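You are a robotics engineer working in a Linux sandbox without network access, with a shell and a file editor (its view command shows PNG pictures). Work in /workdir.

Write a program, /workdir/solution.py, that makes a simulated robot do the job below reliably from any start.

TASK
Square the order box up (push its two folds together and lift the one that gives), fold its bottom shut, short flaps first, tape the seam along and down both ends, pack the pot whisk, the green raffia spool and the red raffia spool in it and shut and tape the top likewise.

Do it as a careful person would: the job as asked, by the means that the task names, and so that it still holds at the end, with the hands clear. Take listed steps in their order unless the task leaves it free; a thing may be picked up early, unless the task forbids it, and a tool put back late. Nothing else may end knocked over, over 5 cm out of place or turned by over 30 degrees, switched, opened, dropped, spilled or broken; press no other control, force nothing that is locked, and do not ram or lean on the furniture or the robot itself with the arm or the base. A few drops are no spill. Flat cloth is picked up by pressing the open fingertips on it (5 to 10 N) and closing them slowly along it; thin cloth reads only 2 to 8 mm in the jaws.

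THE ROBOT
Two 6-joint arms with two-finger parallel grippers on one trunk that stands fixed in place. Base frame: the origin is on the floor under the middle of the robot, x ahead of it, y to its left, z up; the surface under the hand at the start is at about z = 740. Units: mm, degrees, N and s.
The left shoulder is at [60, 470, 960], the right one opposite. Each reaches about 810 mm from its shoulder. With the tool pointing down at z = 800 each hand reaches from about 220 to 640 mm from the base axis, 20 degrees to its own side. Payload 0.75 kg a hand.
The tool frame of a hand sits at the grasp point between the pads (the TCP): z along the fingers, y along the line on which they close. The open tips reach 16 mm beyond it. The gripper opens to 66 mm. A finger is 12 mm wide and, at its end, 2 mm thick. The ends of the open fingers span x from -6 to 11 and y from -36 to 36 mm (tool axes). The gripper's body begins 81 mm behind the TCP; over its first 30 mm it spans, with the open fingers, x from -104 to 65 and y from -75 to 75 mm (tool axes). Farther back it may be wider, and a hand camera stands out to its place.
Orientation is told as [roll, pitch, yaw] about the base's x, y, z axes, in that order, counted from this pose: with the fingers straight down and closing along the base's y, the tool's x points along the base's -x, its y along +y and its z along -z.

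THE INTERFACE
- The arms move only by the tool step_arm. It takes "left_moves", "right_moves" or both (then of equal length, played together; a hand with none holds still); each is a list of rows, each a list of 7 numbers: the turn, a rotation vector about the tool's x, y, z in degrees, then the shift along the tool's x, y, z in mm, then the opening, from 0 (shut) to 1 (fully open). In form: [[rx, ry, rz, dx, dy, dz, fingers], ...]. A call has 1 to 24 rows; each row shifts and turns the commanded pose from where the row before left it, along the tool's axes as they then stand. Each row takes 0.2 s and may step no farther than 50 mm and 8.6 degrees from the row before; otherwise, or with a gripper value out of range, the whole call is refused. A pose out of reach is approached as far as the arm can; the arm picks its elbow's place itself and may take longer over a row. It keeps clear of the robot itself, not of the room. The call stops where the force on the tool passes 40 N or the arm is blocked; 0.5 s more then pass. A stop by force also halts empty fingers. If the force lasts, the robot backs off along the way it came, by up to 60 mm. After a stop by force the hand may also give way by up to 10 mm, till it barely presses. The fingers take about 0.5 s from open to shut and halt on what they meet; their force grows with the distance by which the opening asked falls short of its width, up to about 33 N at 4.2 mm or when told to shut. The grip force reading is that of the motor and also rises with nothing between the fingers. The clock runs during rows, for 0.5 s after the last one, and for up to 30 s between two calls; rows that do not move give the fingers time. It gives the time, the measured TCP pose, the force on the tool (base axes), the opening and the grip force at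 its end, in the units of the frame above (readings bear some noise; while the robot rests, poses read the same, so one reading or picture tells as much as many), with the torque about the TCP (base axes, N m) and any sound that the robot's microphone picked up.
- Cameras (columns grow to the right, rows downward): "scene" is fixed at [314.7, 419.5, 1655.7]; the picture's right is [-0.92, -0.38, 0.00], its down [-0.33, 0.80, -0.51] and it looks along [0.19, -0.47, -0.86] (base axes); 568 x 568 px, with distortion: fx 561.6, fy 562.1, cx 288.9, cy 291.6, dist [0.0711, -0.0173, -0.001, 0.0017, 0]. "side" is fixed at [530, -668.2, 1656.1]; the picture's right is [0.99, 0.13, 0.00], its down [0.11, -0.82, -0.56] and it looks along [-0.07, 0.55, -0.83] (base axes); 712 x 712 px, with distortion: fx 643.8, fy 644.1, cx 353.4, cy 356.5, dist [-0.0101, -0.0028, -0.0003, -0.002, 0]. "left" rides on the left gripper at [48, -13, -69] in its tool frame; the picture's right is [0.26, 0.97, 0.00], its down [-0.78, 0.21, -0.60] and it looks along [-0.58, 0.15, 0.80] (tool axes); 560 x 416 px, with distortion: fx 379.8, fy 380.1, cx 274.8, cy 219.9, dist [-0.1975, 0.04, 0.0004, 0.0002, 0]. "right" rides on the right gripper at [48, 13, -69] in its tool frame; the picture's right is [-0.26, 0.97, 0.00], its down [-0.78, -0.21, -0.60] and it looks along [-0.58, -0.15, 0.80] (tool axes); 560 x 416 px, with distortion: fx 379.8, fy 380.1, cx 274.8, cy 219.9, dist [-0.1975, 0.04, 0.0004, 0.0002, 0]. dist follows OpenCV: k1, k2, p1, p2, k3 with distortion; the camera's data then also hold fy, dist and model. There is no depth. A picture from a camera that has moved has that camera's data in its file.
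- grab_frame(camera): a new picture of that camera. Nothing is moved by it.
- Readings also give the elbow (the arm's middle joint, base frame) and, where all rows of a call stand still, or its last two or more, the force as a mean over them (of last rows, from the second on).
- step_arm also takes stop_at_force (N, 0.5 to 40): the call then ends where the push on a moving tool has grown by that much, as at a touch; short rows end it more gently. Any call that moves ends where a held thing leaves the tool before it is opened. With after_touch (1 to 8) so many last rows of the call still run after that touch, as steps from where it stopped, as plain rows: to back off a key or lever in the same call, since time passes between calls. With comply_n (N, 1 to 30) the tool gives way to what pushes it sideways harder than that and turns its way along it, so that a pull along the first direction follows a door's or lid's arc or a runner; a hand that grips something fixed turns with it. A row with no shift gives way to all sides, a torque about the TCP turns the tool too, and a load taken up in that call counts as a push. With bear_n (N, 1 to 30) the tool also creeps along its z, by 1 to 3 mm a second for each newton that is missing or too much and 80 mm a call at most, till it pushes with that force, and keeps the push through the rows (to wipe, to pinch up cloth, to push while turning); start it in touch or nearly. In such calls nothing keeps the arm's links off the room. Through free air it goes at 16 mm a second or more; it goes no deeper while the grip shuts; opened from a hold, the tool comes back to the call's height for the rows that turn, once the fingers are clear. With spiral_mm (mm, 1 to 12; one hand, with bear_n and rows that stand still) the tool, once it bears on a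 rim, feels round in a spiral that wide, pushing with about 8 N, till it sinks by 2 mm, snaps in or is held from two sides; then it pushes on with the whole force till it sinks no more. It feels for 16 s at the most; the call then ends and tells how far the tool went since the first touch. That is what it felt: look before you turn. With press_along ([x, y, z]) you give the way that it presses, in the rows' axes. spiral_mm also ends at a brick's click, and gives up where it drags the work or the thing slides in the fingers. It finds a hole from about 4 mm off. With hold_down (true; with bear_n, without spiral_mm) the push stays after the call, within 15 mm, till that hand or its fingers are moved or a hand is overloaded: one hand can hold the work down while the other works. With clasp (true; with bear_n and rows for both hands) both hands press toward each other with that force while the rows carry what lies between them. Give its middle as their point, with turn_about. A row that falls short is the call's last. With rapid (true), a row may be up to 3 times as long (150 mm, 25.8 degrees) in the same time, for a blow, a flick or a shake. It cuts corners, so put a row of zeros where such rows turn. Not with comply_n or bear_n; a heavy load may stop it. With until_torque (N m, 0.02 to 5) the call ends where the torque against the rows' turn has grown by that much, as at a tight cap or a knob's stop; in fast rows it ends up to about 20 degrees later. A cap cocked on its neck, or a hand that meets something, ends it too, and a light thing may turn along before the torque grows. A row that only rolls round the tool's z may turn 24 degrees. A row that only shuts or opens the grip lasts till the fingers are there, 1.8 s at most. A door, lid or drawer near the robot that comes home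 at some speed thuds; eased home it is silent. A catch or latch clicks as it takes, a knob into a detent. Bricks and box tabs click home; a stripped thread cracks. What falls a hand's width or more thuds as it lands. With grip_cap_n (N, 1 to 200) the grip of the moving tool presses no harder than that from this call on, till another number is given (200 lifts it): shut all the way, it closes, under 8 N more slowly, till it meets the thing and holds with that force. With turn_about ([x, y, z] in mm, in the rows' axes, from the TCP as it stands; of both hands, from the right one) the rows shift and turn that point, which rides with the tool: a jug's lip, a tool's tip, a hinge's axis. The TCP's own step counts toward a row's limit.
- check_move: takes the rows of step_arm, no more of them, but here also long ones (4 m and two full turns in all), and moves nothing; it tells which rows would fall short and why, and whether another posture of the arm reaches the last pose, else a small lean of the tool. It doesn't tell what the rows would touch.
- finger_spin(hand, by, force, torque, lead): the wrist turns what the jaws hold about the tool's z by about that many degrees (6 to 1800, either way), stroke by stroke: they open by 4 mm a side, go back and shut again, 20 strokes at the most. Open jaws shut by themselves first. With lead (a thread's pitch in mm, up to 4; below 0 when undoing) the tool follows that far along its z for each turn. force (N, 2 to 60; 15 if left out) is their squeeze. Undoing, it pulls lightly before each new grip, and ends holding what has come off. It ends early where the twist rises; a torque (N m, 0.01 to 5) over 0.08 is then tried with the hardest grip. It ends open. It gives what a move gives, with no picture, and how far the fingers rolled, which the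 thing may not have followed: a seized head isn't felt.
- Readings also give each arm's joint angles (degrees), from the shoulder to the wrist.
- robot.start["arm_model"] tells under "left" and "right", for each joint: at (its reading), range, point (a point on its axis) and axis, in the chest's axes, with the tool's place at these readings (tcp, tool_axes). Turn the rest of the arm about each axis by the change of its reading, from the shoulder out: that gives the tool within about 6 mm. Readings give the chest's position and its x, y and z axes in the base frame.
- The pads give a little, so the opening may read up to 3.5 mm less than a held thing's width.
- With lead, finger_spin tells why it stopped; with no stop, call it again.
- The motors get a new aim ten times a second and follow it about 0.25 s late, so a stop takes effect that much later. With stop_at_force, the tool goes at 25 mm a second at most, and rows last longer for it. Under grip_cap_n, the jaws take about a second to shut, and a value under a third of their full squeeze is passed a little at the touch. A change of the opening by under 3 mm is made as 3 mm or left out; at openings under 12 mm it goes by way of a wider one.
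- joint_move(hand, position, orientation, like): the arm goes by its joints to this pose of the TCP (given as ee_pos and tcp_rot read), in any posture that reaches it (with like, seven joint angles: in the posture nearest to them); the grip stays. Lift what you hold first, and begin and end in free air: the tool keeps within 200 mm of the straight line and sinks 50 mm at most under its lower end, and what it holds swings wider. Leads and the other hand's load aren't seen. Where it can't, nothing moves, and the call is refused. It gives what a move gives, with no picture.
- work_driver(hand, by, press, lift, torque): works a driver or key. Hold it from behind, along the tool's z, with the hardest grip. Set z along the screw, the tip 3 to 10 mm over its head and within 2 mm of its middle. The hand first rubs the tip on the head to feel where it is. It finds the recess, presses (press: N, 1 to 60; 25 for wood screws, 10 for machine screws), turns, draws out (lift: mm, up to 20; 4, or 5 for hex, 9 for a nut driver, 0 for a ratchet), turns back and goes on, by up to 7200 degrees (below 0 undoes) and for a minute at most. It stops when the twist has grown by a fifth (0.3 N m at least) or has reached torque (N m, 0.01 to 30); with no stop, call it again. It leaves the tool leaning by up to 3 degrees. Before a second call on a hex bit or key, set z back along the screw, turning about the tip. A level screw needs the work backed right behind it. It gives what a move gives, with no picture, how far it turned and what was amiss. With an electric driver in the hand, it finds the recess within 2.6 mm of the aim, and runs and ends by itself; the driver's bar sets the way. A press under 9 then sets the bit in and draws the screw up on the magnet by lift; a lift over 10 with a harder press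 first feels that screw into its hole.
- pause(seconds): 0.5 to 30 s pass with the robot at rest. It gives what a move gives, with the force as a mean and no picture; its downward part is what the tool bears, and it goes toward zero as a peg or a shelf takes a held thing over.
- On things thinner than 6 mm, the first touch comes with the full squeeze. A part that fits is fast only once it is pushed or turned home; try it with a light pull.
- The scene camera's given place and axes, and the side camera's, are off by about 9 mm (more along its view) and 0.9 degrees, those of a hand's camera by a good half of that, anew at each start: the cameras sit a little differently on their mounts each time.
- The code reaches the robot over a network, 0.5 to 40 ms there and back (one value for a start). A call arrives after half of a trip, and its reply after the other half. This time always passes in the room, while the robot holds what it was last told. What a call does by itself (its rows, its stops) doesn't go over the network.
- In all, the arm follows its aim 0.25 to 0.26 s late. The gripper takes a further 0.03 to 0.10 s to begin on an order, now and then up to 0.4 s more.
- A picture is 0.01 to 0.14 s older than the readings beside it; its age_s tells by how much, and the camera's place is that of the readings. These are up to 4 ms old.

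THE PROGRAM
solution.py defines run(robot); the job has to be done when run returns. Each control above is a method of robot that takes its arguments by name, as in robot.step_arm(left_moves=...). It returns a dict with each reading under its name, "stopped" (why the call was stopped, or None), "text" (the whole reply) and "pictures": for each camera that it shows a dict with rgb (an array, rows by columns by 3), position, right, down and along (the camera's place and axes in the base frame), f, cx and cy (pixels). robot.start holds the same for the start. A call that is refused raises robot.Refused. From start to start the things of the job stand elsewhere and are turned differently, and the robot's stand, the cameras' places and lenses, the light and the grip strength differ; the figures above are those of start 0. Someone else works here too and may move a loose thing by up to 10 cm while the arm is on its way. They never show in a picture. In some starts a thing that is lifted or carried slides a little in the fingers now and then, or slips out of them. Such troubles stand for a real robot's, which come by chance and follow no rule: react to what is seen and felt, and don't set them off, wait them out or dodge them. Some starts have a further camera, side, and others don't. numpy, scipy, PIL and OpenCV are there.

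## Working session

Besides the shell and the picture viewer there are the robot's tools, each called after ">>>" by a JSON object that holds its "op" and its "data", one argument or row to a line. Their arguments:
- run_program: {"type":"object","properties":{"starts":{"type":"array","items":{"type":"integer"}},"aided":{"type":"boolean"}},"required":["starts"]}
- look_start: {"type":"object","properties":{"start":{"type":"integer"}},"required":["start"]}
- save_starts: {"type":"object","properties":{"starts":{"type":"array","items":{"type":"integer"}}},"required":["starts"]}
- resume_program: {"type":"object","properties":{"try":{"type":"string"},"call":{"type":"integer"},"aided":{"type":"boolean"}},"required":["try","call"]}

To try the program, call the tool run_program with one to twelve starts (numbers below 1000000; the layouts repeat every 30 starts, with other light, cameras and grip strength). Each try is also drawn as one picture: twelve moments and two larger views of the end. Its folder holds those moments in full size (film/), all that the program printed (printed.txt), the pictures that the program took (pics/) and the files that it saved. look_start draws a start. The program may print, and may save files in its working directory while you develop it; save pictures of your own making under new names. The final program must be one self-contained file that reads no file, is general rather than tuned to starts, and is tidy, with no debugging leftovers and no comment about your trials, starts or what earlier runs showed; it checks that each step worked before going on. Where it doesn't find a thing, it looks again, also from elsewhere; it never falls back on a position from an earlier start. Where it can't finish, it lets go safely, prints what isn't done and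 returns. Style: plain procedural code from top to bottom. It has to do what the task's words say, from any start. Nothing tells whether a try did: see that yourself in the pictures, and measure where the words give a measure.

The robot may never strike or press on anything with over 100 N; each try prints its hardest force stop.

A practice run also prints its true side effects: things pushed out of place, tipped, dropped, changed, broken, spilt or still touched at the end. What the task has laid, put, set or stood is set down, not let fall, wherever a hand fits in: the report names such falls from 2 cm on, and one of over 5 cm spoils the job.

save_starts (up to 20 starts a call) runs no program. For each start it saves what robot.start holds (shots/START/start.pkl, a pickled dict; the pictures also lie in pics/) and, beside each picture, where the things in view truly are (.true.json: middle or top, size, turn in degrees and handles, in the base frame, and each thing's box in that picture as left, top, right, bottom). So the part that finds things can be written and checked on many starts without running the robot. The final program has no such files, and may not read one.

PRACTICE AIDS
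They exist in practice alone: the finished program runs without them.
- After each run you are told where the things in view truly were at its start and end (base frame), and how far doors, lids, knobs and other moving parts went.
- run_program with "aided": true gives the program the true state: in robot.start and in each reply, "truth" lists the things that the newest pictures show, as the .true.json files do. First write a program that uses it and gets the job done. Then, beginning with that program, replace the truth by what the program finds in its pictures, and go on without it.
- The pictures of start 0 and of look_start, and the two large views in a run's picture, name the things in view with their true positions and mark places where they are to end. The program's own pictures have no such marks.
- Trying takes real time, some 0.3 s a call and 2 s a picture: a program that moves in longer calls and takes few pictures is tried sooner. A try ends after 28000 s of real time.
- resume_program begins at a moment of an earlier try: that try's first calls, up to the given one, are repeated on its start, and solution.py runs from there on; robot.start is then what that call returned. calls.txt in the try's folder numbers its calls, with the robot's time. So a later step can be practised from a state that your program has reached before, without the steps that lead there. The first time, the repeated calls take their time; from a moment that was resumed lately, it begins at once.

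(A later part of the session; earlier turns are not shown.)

View /workdir/v/b.png

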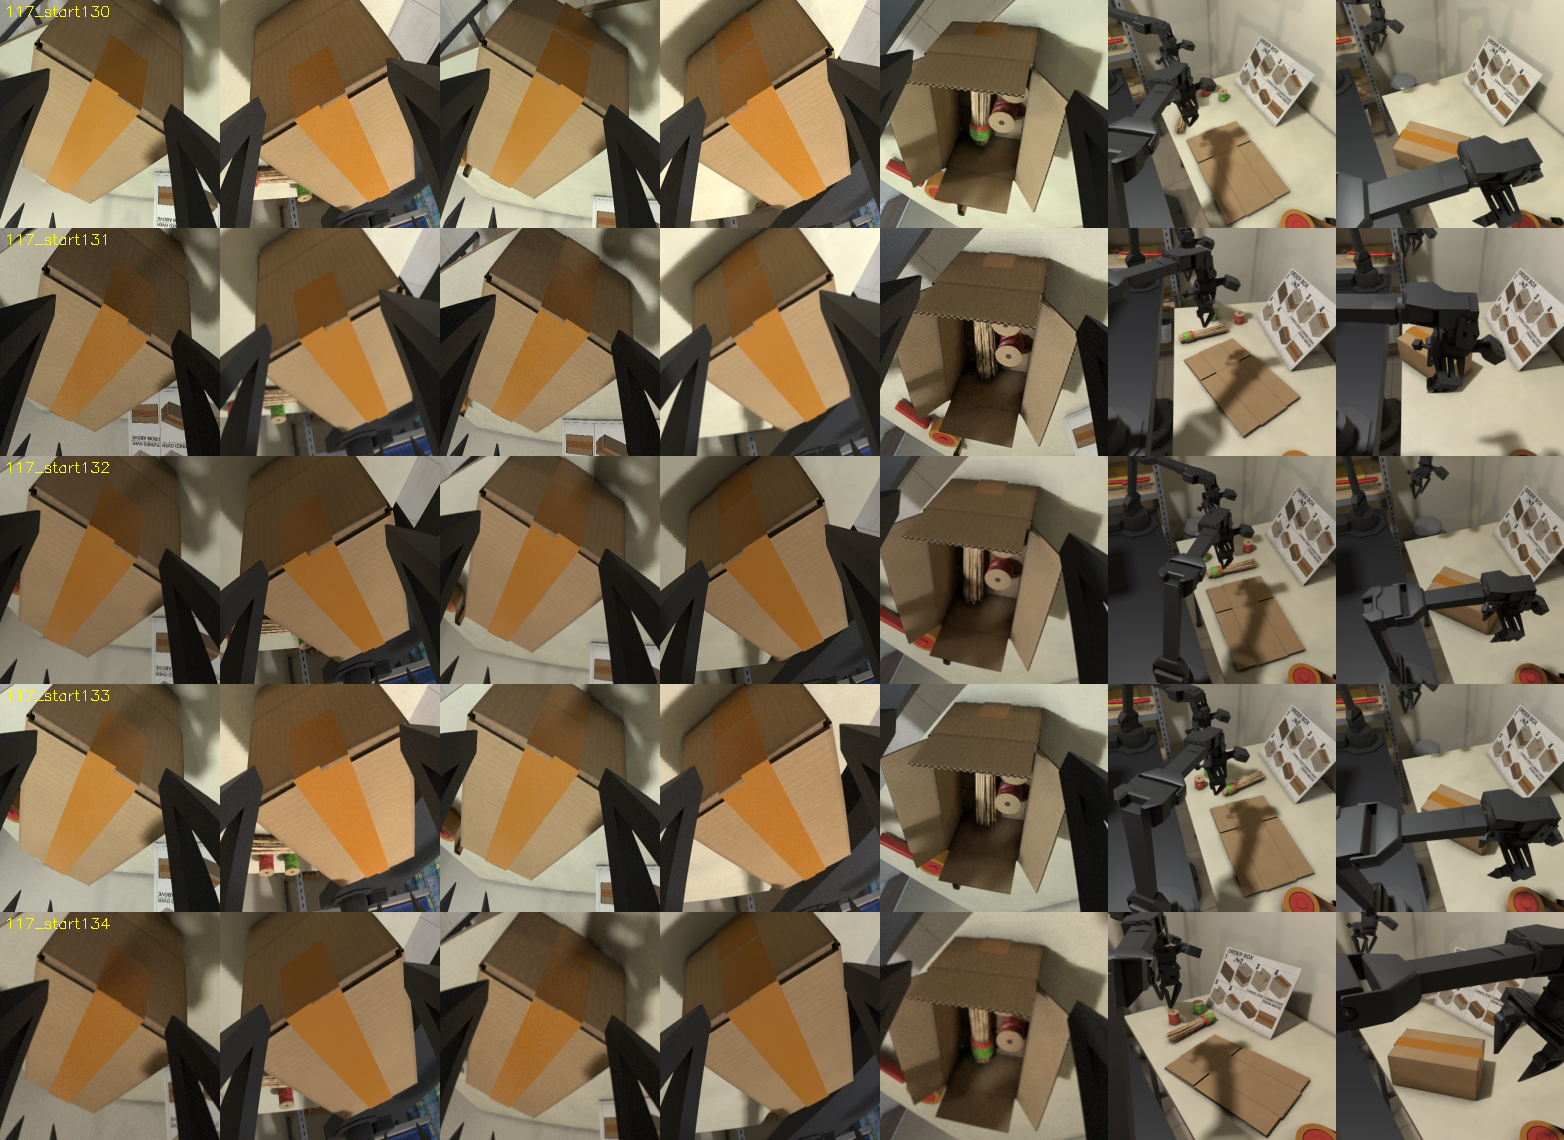

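View /workdir/v/a.png

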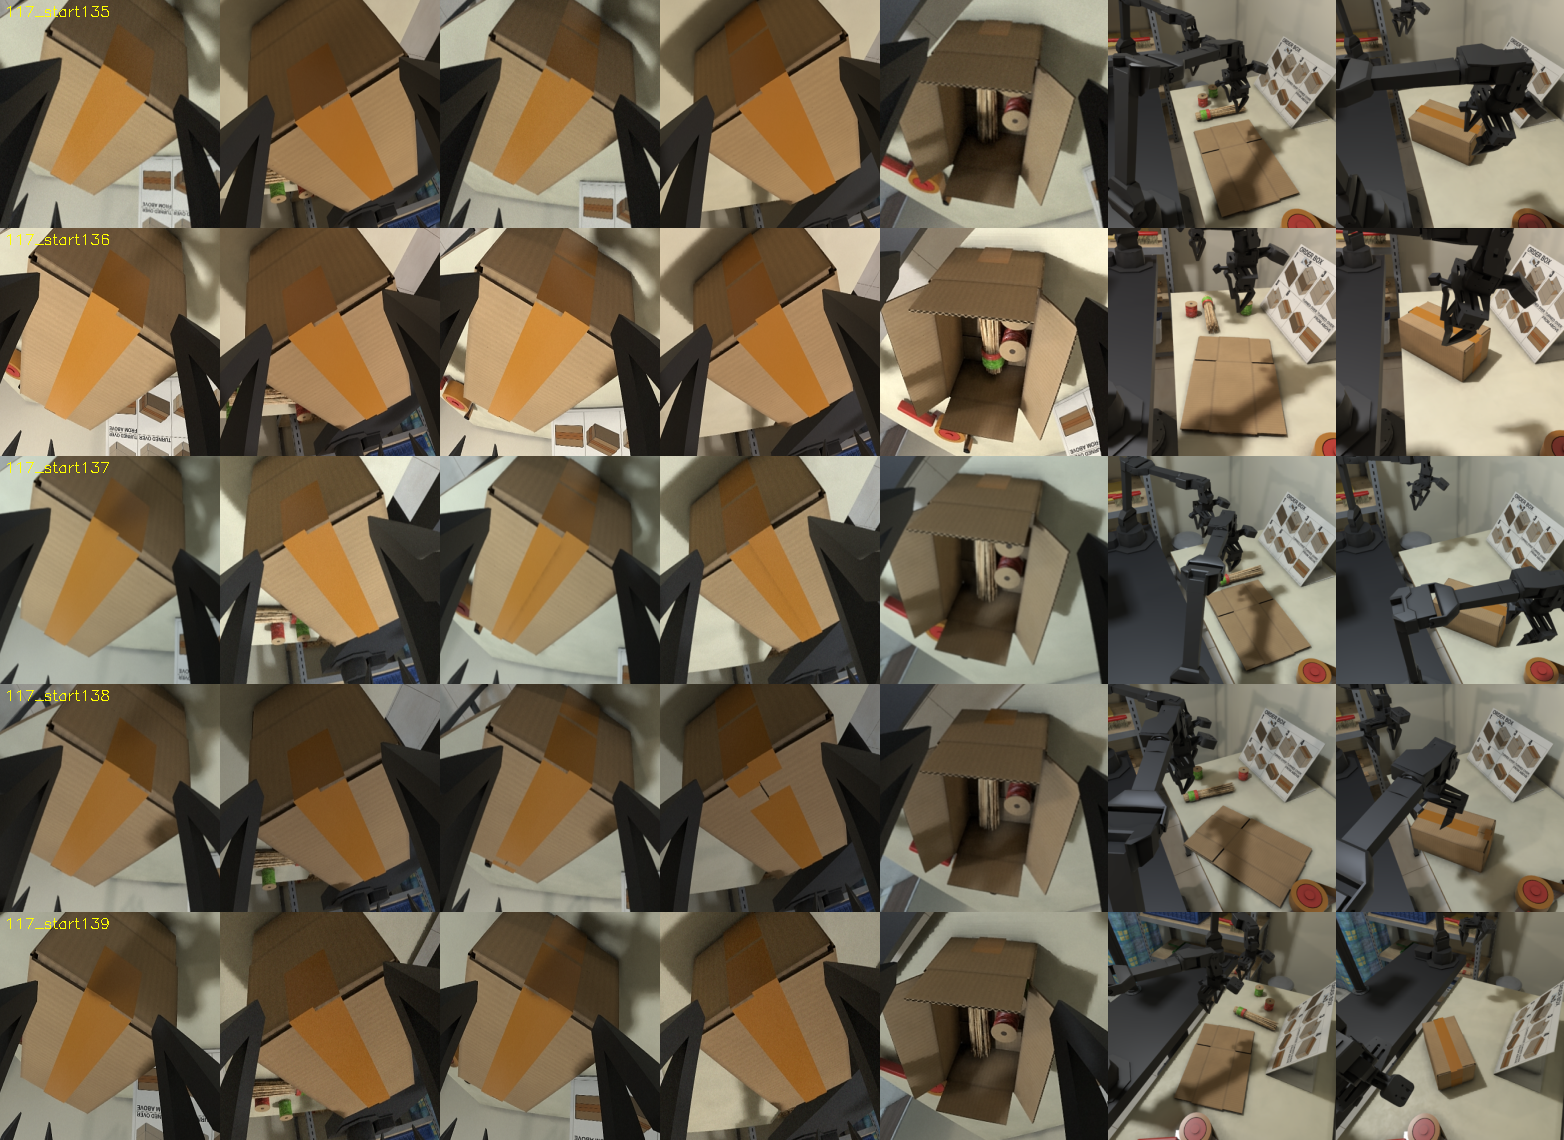

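```bash
cd /workdir; cmp solution.py old/final_117.py && echo same; wc solution.py; ls; ls -d *117* tries/*117* 2>/dev/null
```

```text
same
 1478  9942 70994 solution.py
E
F
L
M
P
S
V
Y
Z
__pycache__
c1.py
c10.py
c11.py
c12.py
c13.py
c14.py
c15.py
c16.py
c17.py
c18.py
c19.py
c2.py
c20.py
c21.py
c22.py
c23.py
c24.py
c25.py
c26.py
c27.py
c28.py
c29.py
c3.py
c30.py
c31.py
c32.py
c33.py
c34.py
c35.py
c36.py
c4.py
c40.py
c41.py
c42.py
c43.py
c5.py
c6.py
c7.py
c8.py
c9.py
cal.pkl
calY.pkl
caldata.pkl
core.py
dat.py
dev.py
e1.py
e2.py
ed1.py
ed2.py
ed3.py
ed4.py
ed5.py
ed6.py
fake.py
lib0.py
lib1.py
lib2.py
main.py
mk
o1.txt
off.py
old
pics
runs
s_flaps.py
s_long.py
s_short.py
see.py
shapes.py
sheet.py
shots
solution.py
start0
steps.py
t1.py
t2.py
t3.py
t4.py
t5.py
t6.py
t7.py
truths.py
v
```

```bash
cd /workdir; cat P; echo ------; cat E; echo -----; cat mk
```

```text
#!/usr/bin/env python3
# P cols width run_start:idx,idx,fN ... -> v/a.png (program pictures; fN = film frame)
import sys,glob,cv2,numpy as np
n,w=int(sys.argv[1]),int(sys.argv[2]); ims=[]
for a in sys.argv[3:]:
    r,ids=a.split(':'); d='/workdir/runs/'+r.replace('_','_start')
    for i in ids.split(','):
        f=sorted(glob.glob(d+'/film/*.png'))[int(i[1:])] if i[0]=='f' else glob.glob(d+'/pics/%03d_*.png'%int(i))[0]
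        im=cv2.imread(f); h=int(w*.76); k=min(w/im.shape[1],h/im.shape[0]); im=cv2.resize(im,None,fx=k,fy=k,interpolation=cv2.INTER_AREA)[:h,:w]
        c=np.zeros((h,w,3),np.uint8); c[:im.shape[0],:im.shape[1]]=im; cv2.putText(c,r[4:]+' '+f.split('/')[-1][:-4],(4,14),0,.5,(0,255,255),1); ims.append(c)
ims+=[ims[0]*0]*(-len(ims)%n)
cv2.imwrite('/workdir/v/a.png',np.vstack([np.hstack(ims[i:i+n]) for i in range(0,len(ims),n)]))
------
#!/usr/bin/env python3
# E run... : the end views of each strip check, one row per try -> v/a.png
import sys,glob,os,cv2,numpy as np
rows=[]
for r in sys.argv[1:]:
  for d in sorted(glob.glob('/workdir/runs/%s*'%r.replace('_','_start'))):
    P={int(os.path.basename(f)[:3] if os.path.basename(f)[3]=='_' else os.path.basename(f)[:4]):f for f in glob.glob(d+'/pics/*.png')}
    pairs=[i for i in sorted(P) if i>100 and 'left' in P[i] and 'right' in P.get(i+1,'') and i-1 not in P]
    if len(pairs)>2:
        k=int(np.argmax(np.diff(pairs)>170)) if (np.diff(pairs)>170).any() else len(pairs)-2
        print(d,pairs); pairs=[pairs[k],pairs[-1]]
    ims=[cv2.resize(cv2.imread(P[j])[20:400,60:500],(220,228),interpolation=cv2.INTER_AREA) for i in pairs for j in (i,i+1)]
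    ims+=[np.zeros((228,220,3),np.uint8)]*(4-len(ims))
    f=cv2.imread(sorted(glob.glob(d+'/film/*.png'))[-1]); s=cv2.imread(sorted(glob.glob(d+'/film/*.png'))[0])
    T=[i for i in sorted(P) if 'scene' in P[i] and 'left' in P.get(i+1,'') and 'right' in P.get(i+2,'')]
    L=[i for i in sorted(P) if i>250 and 'left' in P[i] and 'left' in P.get(i+2,'')+P.get(i+3,'') and i-1 not in P and any(0<i-t<12 for t in T)]
    k=[t for t in T if L and t>L[-1]][:1]; ins=cv2.resize(cv2.imread(P[k[0]+1])[60:400,110:450],(228,228),interpolation=cv2.INTER_AREA) if k else np.zeros((228,228,3),np.uint8)
    row=np.hstack(ims+[ins]+[cv2.resize(x[:,x.shape[1]//2-x.shape[0]//2:x.shape[1]//2+x.shape[0]//2],(228,228),interpolation=cv2.INTER_AREA) for x in (s,f)]); cv2.putText(row,d[14:],(4,16),0,.5,(0,255,255),1); rows.append(row)
cv2.imwrite('/workdir/v/a.png',np.vstack(rows))
-----
#!/bin/bash
cd /workdir; cat core.py "$@" > solution.py; python3 -m py_compile solution.py
```

```bash
cd /workdir; ls runs/117_start139; ls runs/117_start139/pics/*.png | wc -l; cat runs/117_start139/printed.txt | tail -40; echo ----; cat runs/117_start138/printed.txt | tail -40; ls runs/117_start139/pics/*.png | sed 's/.*\///' | tr '\n' ' '
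```

```text
calls.txt
film
film.png
pics
printed.txt
solution.py
116
Done: squaring the box up
Done: shutting and taping its bottom
Done: packing the pot whisk
Done: packing the green raffia spool
Done: packing the red raffia spool
Done: shutting and taping its top
----
Done: squaring the box up
Done: shutting and taping its bottom
Done: packing the pot whisk
Done: packing the green raffia spool
Done: packing the red raffia spool
The seam is not yet taped all along.
The seam is not yet taped all along.
The seam is not yet taped all along.
The seam is not yet taped all along.
The seam is not yet taped all along.
The seam is not yet taped all along.
Stopped: the seam can't be taped. Not done: shutting and taping its top.
000_left.png 000_right.png 000_scene.png 000_side.png 005_scene.png 006_left.png 007_right.png 009_left.png 012_left.png 013_scene.png 017_left.png 019_left.png 020_scene.png 023_right.png 026_right.png 027_scene.png 031_right.png 033_right.png 034_scene.png 038_right.png 040_left.png 044_left.png 046_left.png 061_left.png 063_scene.png 064_left.png 065_right.png 074_scene.png 075_left.png 076_right.png 103_scene.png 104_left.png 105_right.png 116_scene.png 117_left.png 118_right.png 120_scene.png 121_left.png 122_right.png 133_scene.png 134_left.png 135_right.png 137_scene.png 138_left.png 139_right.png 151_scene.png 152_left.png 153_right.png 174_scene.png 175_right.png 176_left.png 180_right.png 182_right.png 191_left.png 196_left.png 206_left.png 208_left.png 210_left.png 241_right.png 244_scene.png 245_left.png 246_right.png 249_left.png 250_right.png 258_scene.png 259_left.png 260_right.png 270_scene.png 271_left.png 272_right.png 283_scene.png 284_left.png 285_right.png 300_scene.png 301_left.png 302_right.png 304_scene.png 305_left.png 306_right.png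 310_left.png 312_left.png 325_scene.png 326_left.png 327_right.png 331_left.png 333_left.png 346_scene.png 347_left.png 348_right.png 352_left.png 354_left.png 374_scene.png 375_left.png 376_right.png 378_scene.png 379_left.png 380_right.png 393_scene.png 394_left.png 395_right.png 416_scene.png 417_right.png 418_left.png 422_right.png 424_right.png 432_left.png 438_left.png 445_left.png 447_left.png 449_left.png 481_right.png 484_scene.png 485_left.png 486_right.png 489_left.png 490_right.png 
```

```bash
cd /workdir; cat main.py; grep -n "^def " solution.py
```

```text
def run(robot):
    undone = ["squaring the box up", "shutting and taping its bottom", *(f"packing the {name}" for name in GOODS),
              "shutting and taping its top"]
    try:
        wake(robot)
        box = square_up(survey())
        print("Done:", undone.pop(0))
        box = shut_and_tape(insist(stand_up, box, *CLOSING, 80, 0, 0, 0, 0))
        print("Done:", undone.pop(0))
        box = turn_over(box)
        for name in GOODS:
            box = pack(name, box)
            print("Done:", undone.pop(0))
        shut_and_tape(box)
        print("Done:", undone.pop(0))
        hover(**{hand: overview(hand) for hand in HANDS})
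    except (Trouble, ValueError, cv2.error) as trouble:
        print(f"Stopped: {trouble}. Not done: {', '.join(undone) or 'moving the hands away'}.")
        try:
            let_go()
        except Trouble as trouble:
            print(f"The hands may not be clear: {trouble}.")
41:def vec(*parts):
45:def unit(v):
49:def sin(degrees):
53:def cos(degrees):
57:def wrap(degrees, period=360):
61:def heading(degrees):
65:def bearing(v):
69:def spin(v):
74:def rotvec(R):
78:def axes(z, x):
85:def leaning(toward, degrees, x=None):
90:def forward(hand, q):
101:def stretch(hand, p, R):
106:def eased(hand, point, R, at):
118:def inverse(hand, p, R, near=None):
136:def jacobian(hand, q):
144:def call(control, **arguments):
154:def reading(hand):
161:def joints(hand):
165:def pose(hand):
169:def fingertip(hand, at=TIP):
174:def gap(hand):
178:def aim(point, R, push=ZERO, at=TIP, grip=None, loads=()):
184:def aimed(hand, shift=ZERO, grip=None):
190:def above(way, height=ALOFT):
195:def forget(hand):
200:def command(hand, q, wrench, slip):
208:def leg(hand, start, ahead, count):
228:def steps(start, rows):
237:def play(plan, **options):
255:def route(ways, step, turn):
277:def move(step=30, turn=7, **ways):
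290:def both(pairs, **options):
294:def rise(*hands):
299:def hover(height=ALOFT, **ways):
304:def fingers(grip_cap_n=None, **openings):
310:def settle(*hands):
326:def wake(robot):
350:def look(camera):
385:def border(mask, clear):
393:def own_fingers(views):
405:def standpoint(view):
412:def on_level(view, pixels, height):
419:def silhouettes(view, parts):
431:def outside(view, parts, outline):
443:def along_silhouette(view, parts, limit):
451:def match(views, parts, doubt=20):
469:def fit(views, shape, guess, spread, reach=(30, 10, 4)):
485:def best(views, shape, guesses, spread):
492:def climb(views, shape, guess, strides):
506:def block(corner, *edges):
510:def cylinder(start, end, radius, end_radius=None):
515:def arm_parts(hand):
525:def box_parts(middle, u, w, corner, near=(0, 0, 0, 0), far=(0, 0, 0, 0)):
541:def lying_box(x, y, yaw, corner=1.6):
546:def standing_box(x, y, yaw, corner, *flaps):
552:def any_box(*numbers):
556:def spool(colour, x, y, yaw=None):
564:def whisk(x, y, yaw):
571:def tape_gun(x, y, yaw, roll=0, pitch=0, high=29):
592:def handler(name):
596:def recognise(views, name):
614:def calibrate(views, box):
627:def gaze(hand, eye, target, roll=0):
634:def viewpoint(hand, target, back, aside, height, roll):
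642:def overview(hand, attempt=0):
649:def survey():
671:def seek(*names, attempts=9):
687:def seek_gun():
703:def find_box(*guesses, free=HANDS):
723:def footprint(name, place):
729:def room(name, points):
735:def grasp(name, place, high=0):
748:def peer_at(name):
768:def reach_for(name):
781:def holding(hand):
785:def pick(name, grip_cap_n=200):
797:def let_go():
817:def tried(action, *arguments):
828:def carry(name, goal):
843:def clear_goods(limit):
869:def slide(box, goal):
886:def make_room(box):
906:def push_folds(box, height, force):
961:def square_up(box):
980:def insist(action, box, *wanted):
993:def opening(box):
998:def stand_up(box):
1022:def seat(box):
1040:def fold_shorts(box):
1061:def fold_longs(box):
1095:def flaps_down(box):
1109:def slant(place):
1116:def raised_handle(place, dip, high=0, back=0, facing=0):
1126:def gun_at(point, yaw, pitch, push, sway):
1135:def gun_way(place):
1143:def at_home(place, slack):
1148:def take_gun():
1157:def take_upturned_gun():
1166:def topple_gun(name):
1180:def return_gun():
1193:def put_gun_back():
1212:def sampled(view, picture, origin, down, right):
1219:def on_seam(view, box):
1231:def roller_offset(before, box, along):
1245:def tape(box, sway):
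1303:def tape_shades(view, box, side):
1313:def taped(box):
1324:def shut_and_tape(box):
1345:def clasp(place, across, high, roll, push, out=0, leans=(85, 85), grip=0):
1352:def shove(box):
1363:def tip_over(box):
1379:def spread(box):
1401:def way_in(name, box, low):
1413:def put_in(name, box):
1426:def inside(name, box):
1437:def pack(name, box):
1446:def turn_over(box):
1457:def run(robot):
```

```bash
cd /workdir; ./P 3 520 117_139:326,347,375,304,346,374
```

```text
(no output)
```

View /workdir/v/a.png

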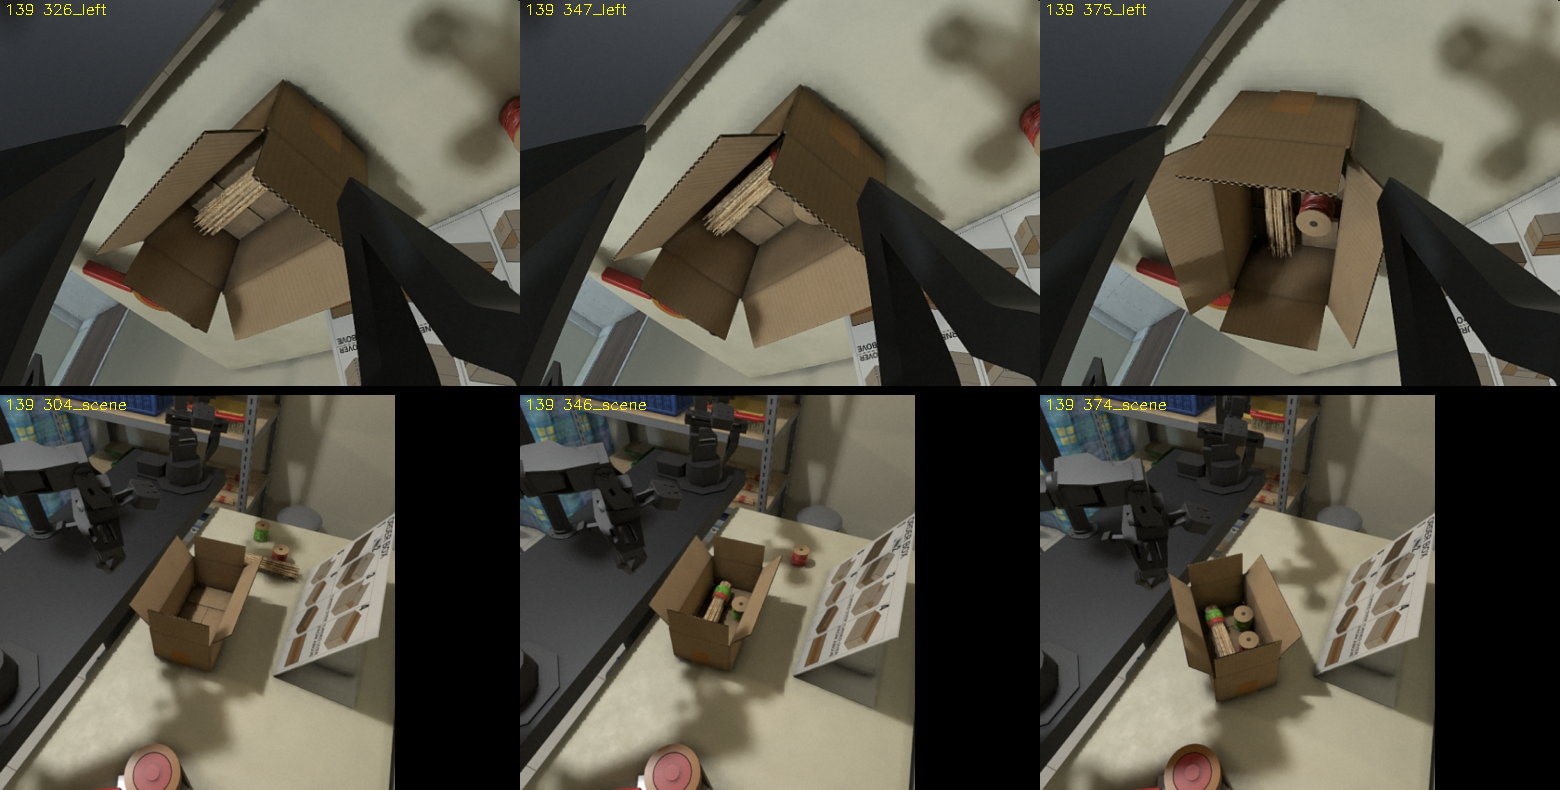

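```bash
cd /workdir; python3 -m py_compile solution.py && echo compiles; cmp solution.py runs/117_start139/solution.py && echo "same file as tested"; grep -nE "open\(|pickle|truth|imwrite|imread|\.save|\.load|import " solution.py; echo ---; grep -nE "#" solution.py | head -60; echo ---; grep -niE "start [0-9]|trial|earlier run|debug|todo" solution.py; echo ---; grep -c "" solution.py; for s in 130 131 132 133 134 135 136 137 138 139; do echo "== $s: $(grep -v '^Done' runs/117_start$s/printed.txt | sort | uniq -c | tr '\n' ';') done=$(grep -c '^Done' runs/117_start$s/printed.txt)"; done
```

```text
compiles
same file as tested
5:import re
7:import cv2
8:import numpy as np
9:from scipy import ndimage
10:from scipy.optimize import least_squares
11:from scipy.spatial.transform import Rotation
---
18:# The arms: six joints each, from the shoulder to the wrist.
23:STIFFNESS = np.array([1.2, 5.5, 5.0, 1.2, 1.7, 1.2])  # N m per degree
24:FASTEST = np.array([9, 7, 7, 14, 12, 14])  # degrees a row
29:arm = {}    # per hand: the pose last commanded and what it was meant to achieve
30:state = {}  # the robot, its latest reply and what is known of the things
31:# How far each camera is shifted and turned on its mount, and how far each joint lies from its reading.
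39:# ---------------------------------------------------------------- geometry
142:# ---------------------------------------------------------------- moving soft arms
342:# ---------------------------------------------------------------- seeing
347:FINGER = ((14.7, (0.1, 9.7), (32.3, 33.7)), (-39.2, (-17.4, 21.6), (36.7, 54.3)))  # at two z: from and to in x and y
365:    warmth, yellow = red - green + 0.08 * green, green - blue + 0.1 * green  # the same in light and shade
581:# Each loose thing's shape, a colour that gives it away, and where that colour lies on it.
721:# ---------------------------------------------------------------- taking and setting down loose things
864:# ---------------------------------------------------------------- squaring the box up
866:FLAT = 7  # a box with a smaller corner angle counts as flat
924:    swing = spin(Z * np.degrees(30 / (np.cross(radius, Z) @ u)))  # the first joint alone turns, so the height stays
973:# ---------------------------------------------------------------- standing the box and shutting its upper end
975:CLOSING, TIPPING, PACKING = vec(385, -150, -48.5), vec(400, -140, -88), vec(378, -65, -88)  # the box's x, y and yaw
977:SPREAD = -40  # where the long flaps rest once they have been bent outward
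1068:    lever, push = (1, 4.5) if state["worked"] else (1.26, 7.5)  # creases that have been folded before are softer
1101:# ---------------------------------------------------------------- taping
1103:ROLLER, PINCH, GUN_MIDDLE = vec(142, -52, 0), vec(-57, -17, 0), vec(20, -8, 0)  # in the gun's axes
1104:SWING, REAR = 50, 60  # how far the gun hangs down from square to the fingers; the handle's end, behind the usual pinch
1105:GRASP = vec(0, 0, -3)  # the handle's place between the pads: deeper it twists, and nearer the tips it slips
1106:BESIDE = vec(420, -500, 1180)  # where the hand has room to turn the gun round
1237:    corner = np.zeros((36, 50), np.float32)  # the roller's near end; a finger may hide the other
1343:# ---------------------------------------------------------------- turning the box over and packing it
1453:    box[6:] = SPREAD  # the fingers tell better than a picture whether the flaps are spread
---
---
1478
== 130:  done=6
== 131:  done=6
== 132:  done=6
== 133:       1 carry: a held thing has slipped out of the fingers; done=6
== 134:  done=6
== 135:       1 The seam is not yet taped all along.; done=6
== 136:       2 The seam is not yet taped all along.; done=6
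== 137:  done=6
== 138:       1 Stopped: the seam can't be taped. Not done: shutting and taping its top.;      6 The seam is not yet taped all along.; done=5
== 139:  done=6
```

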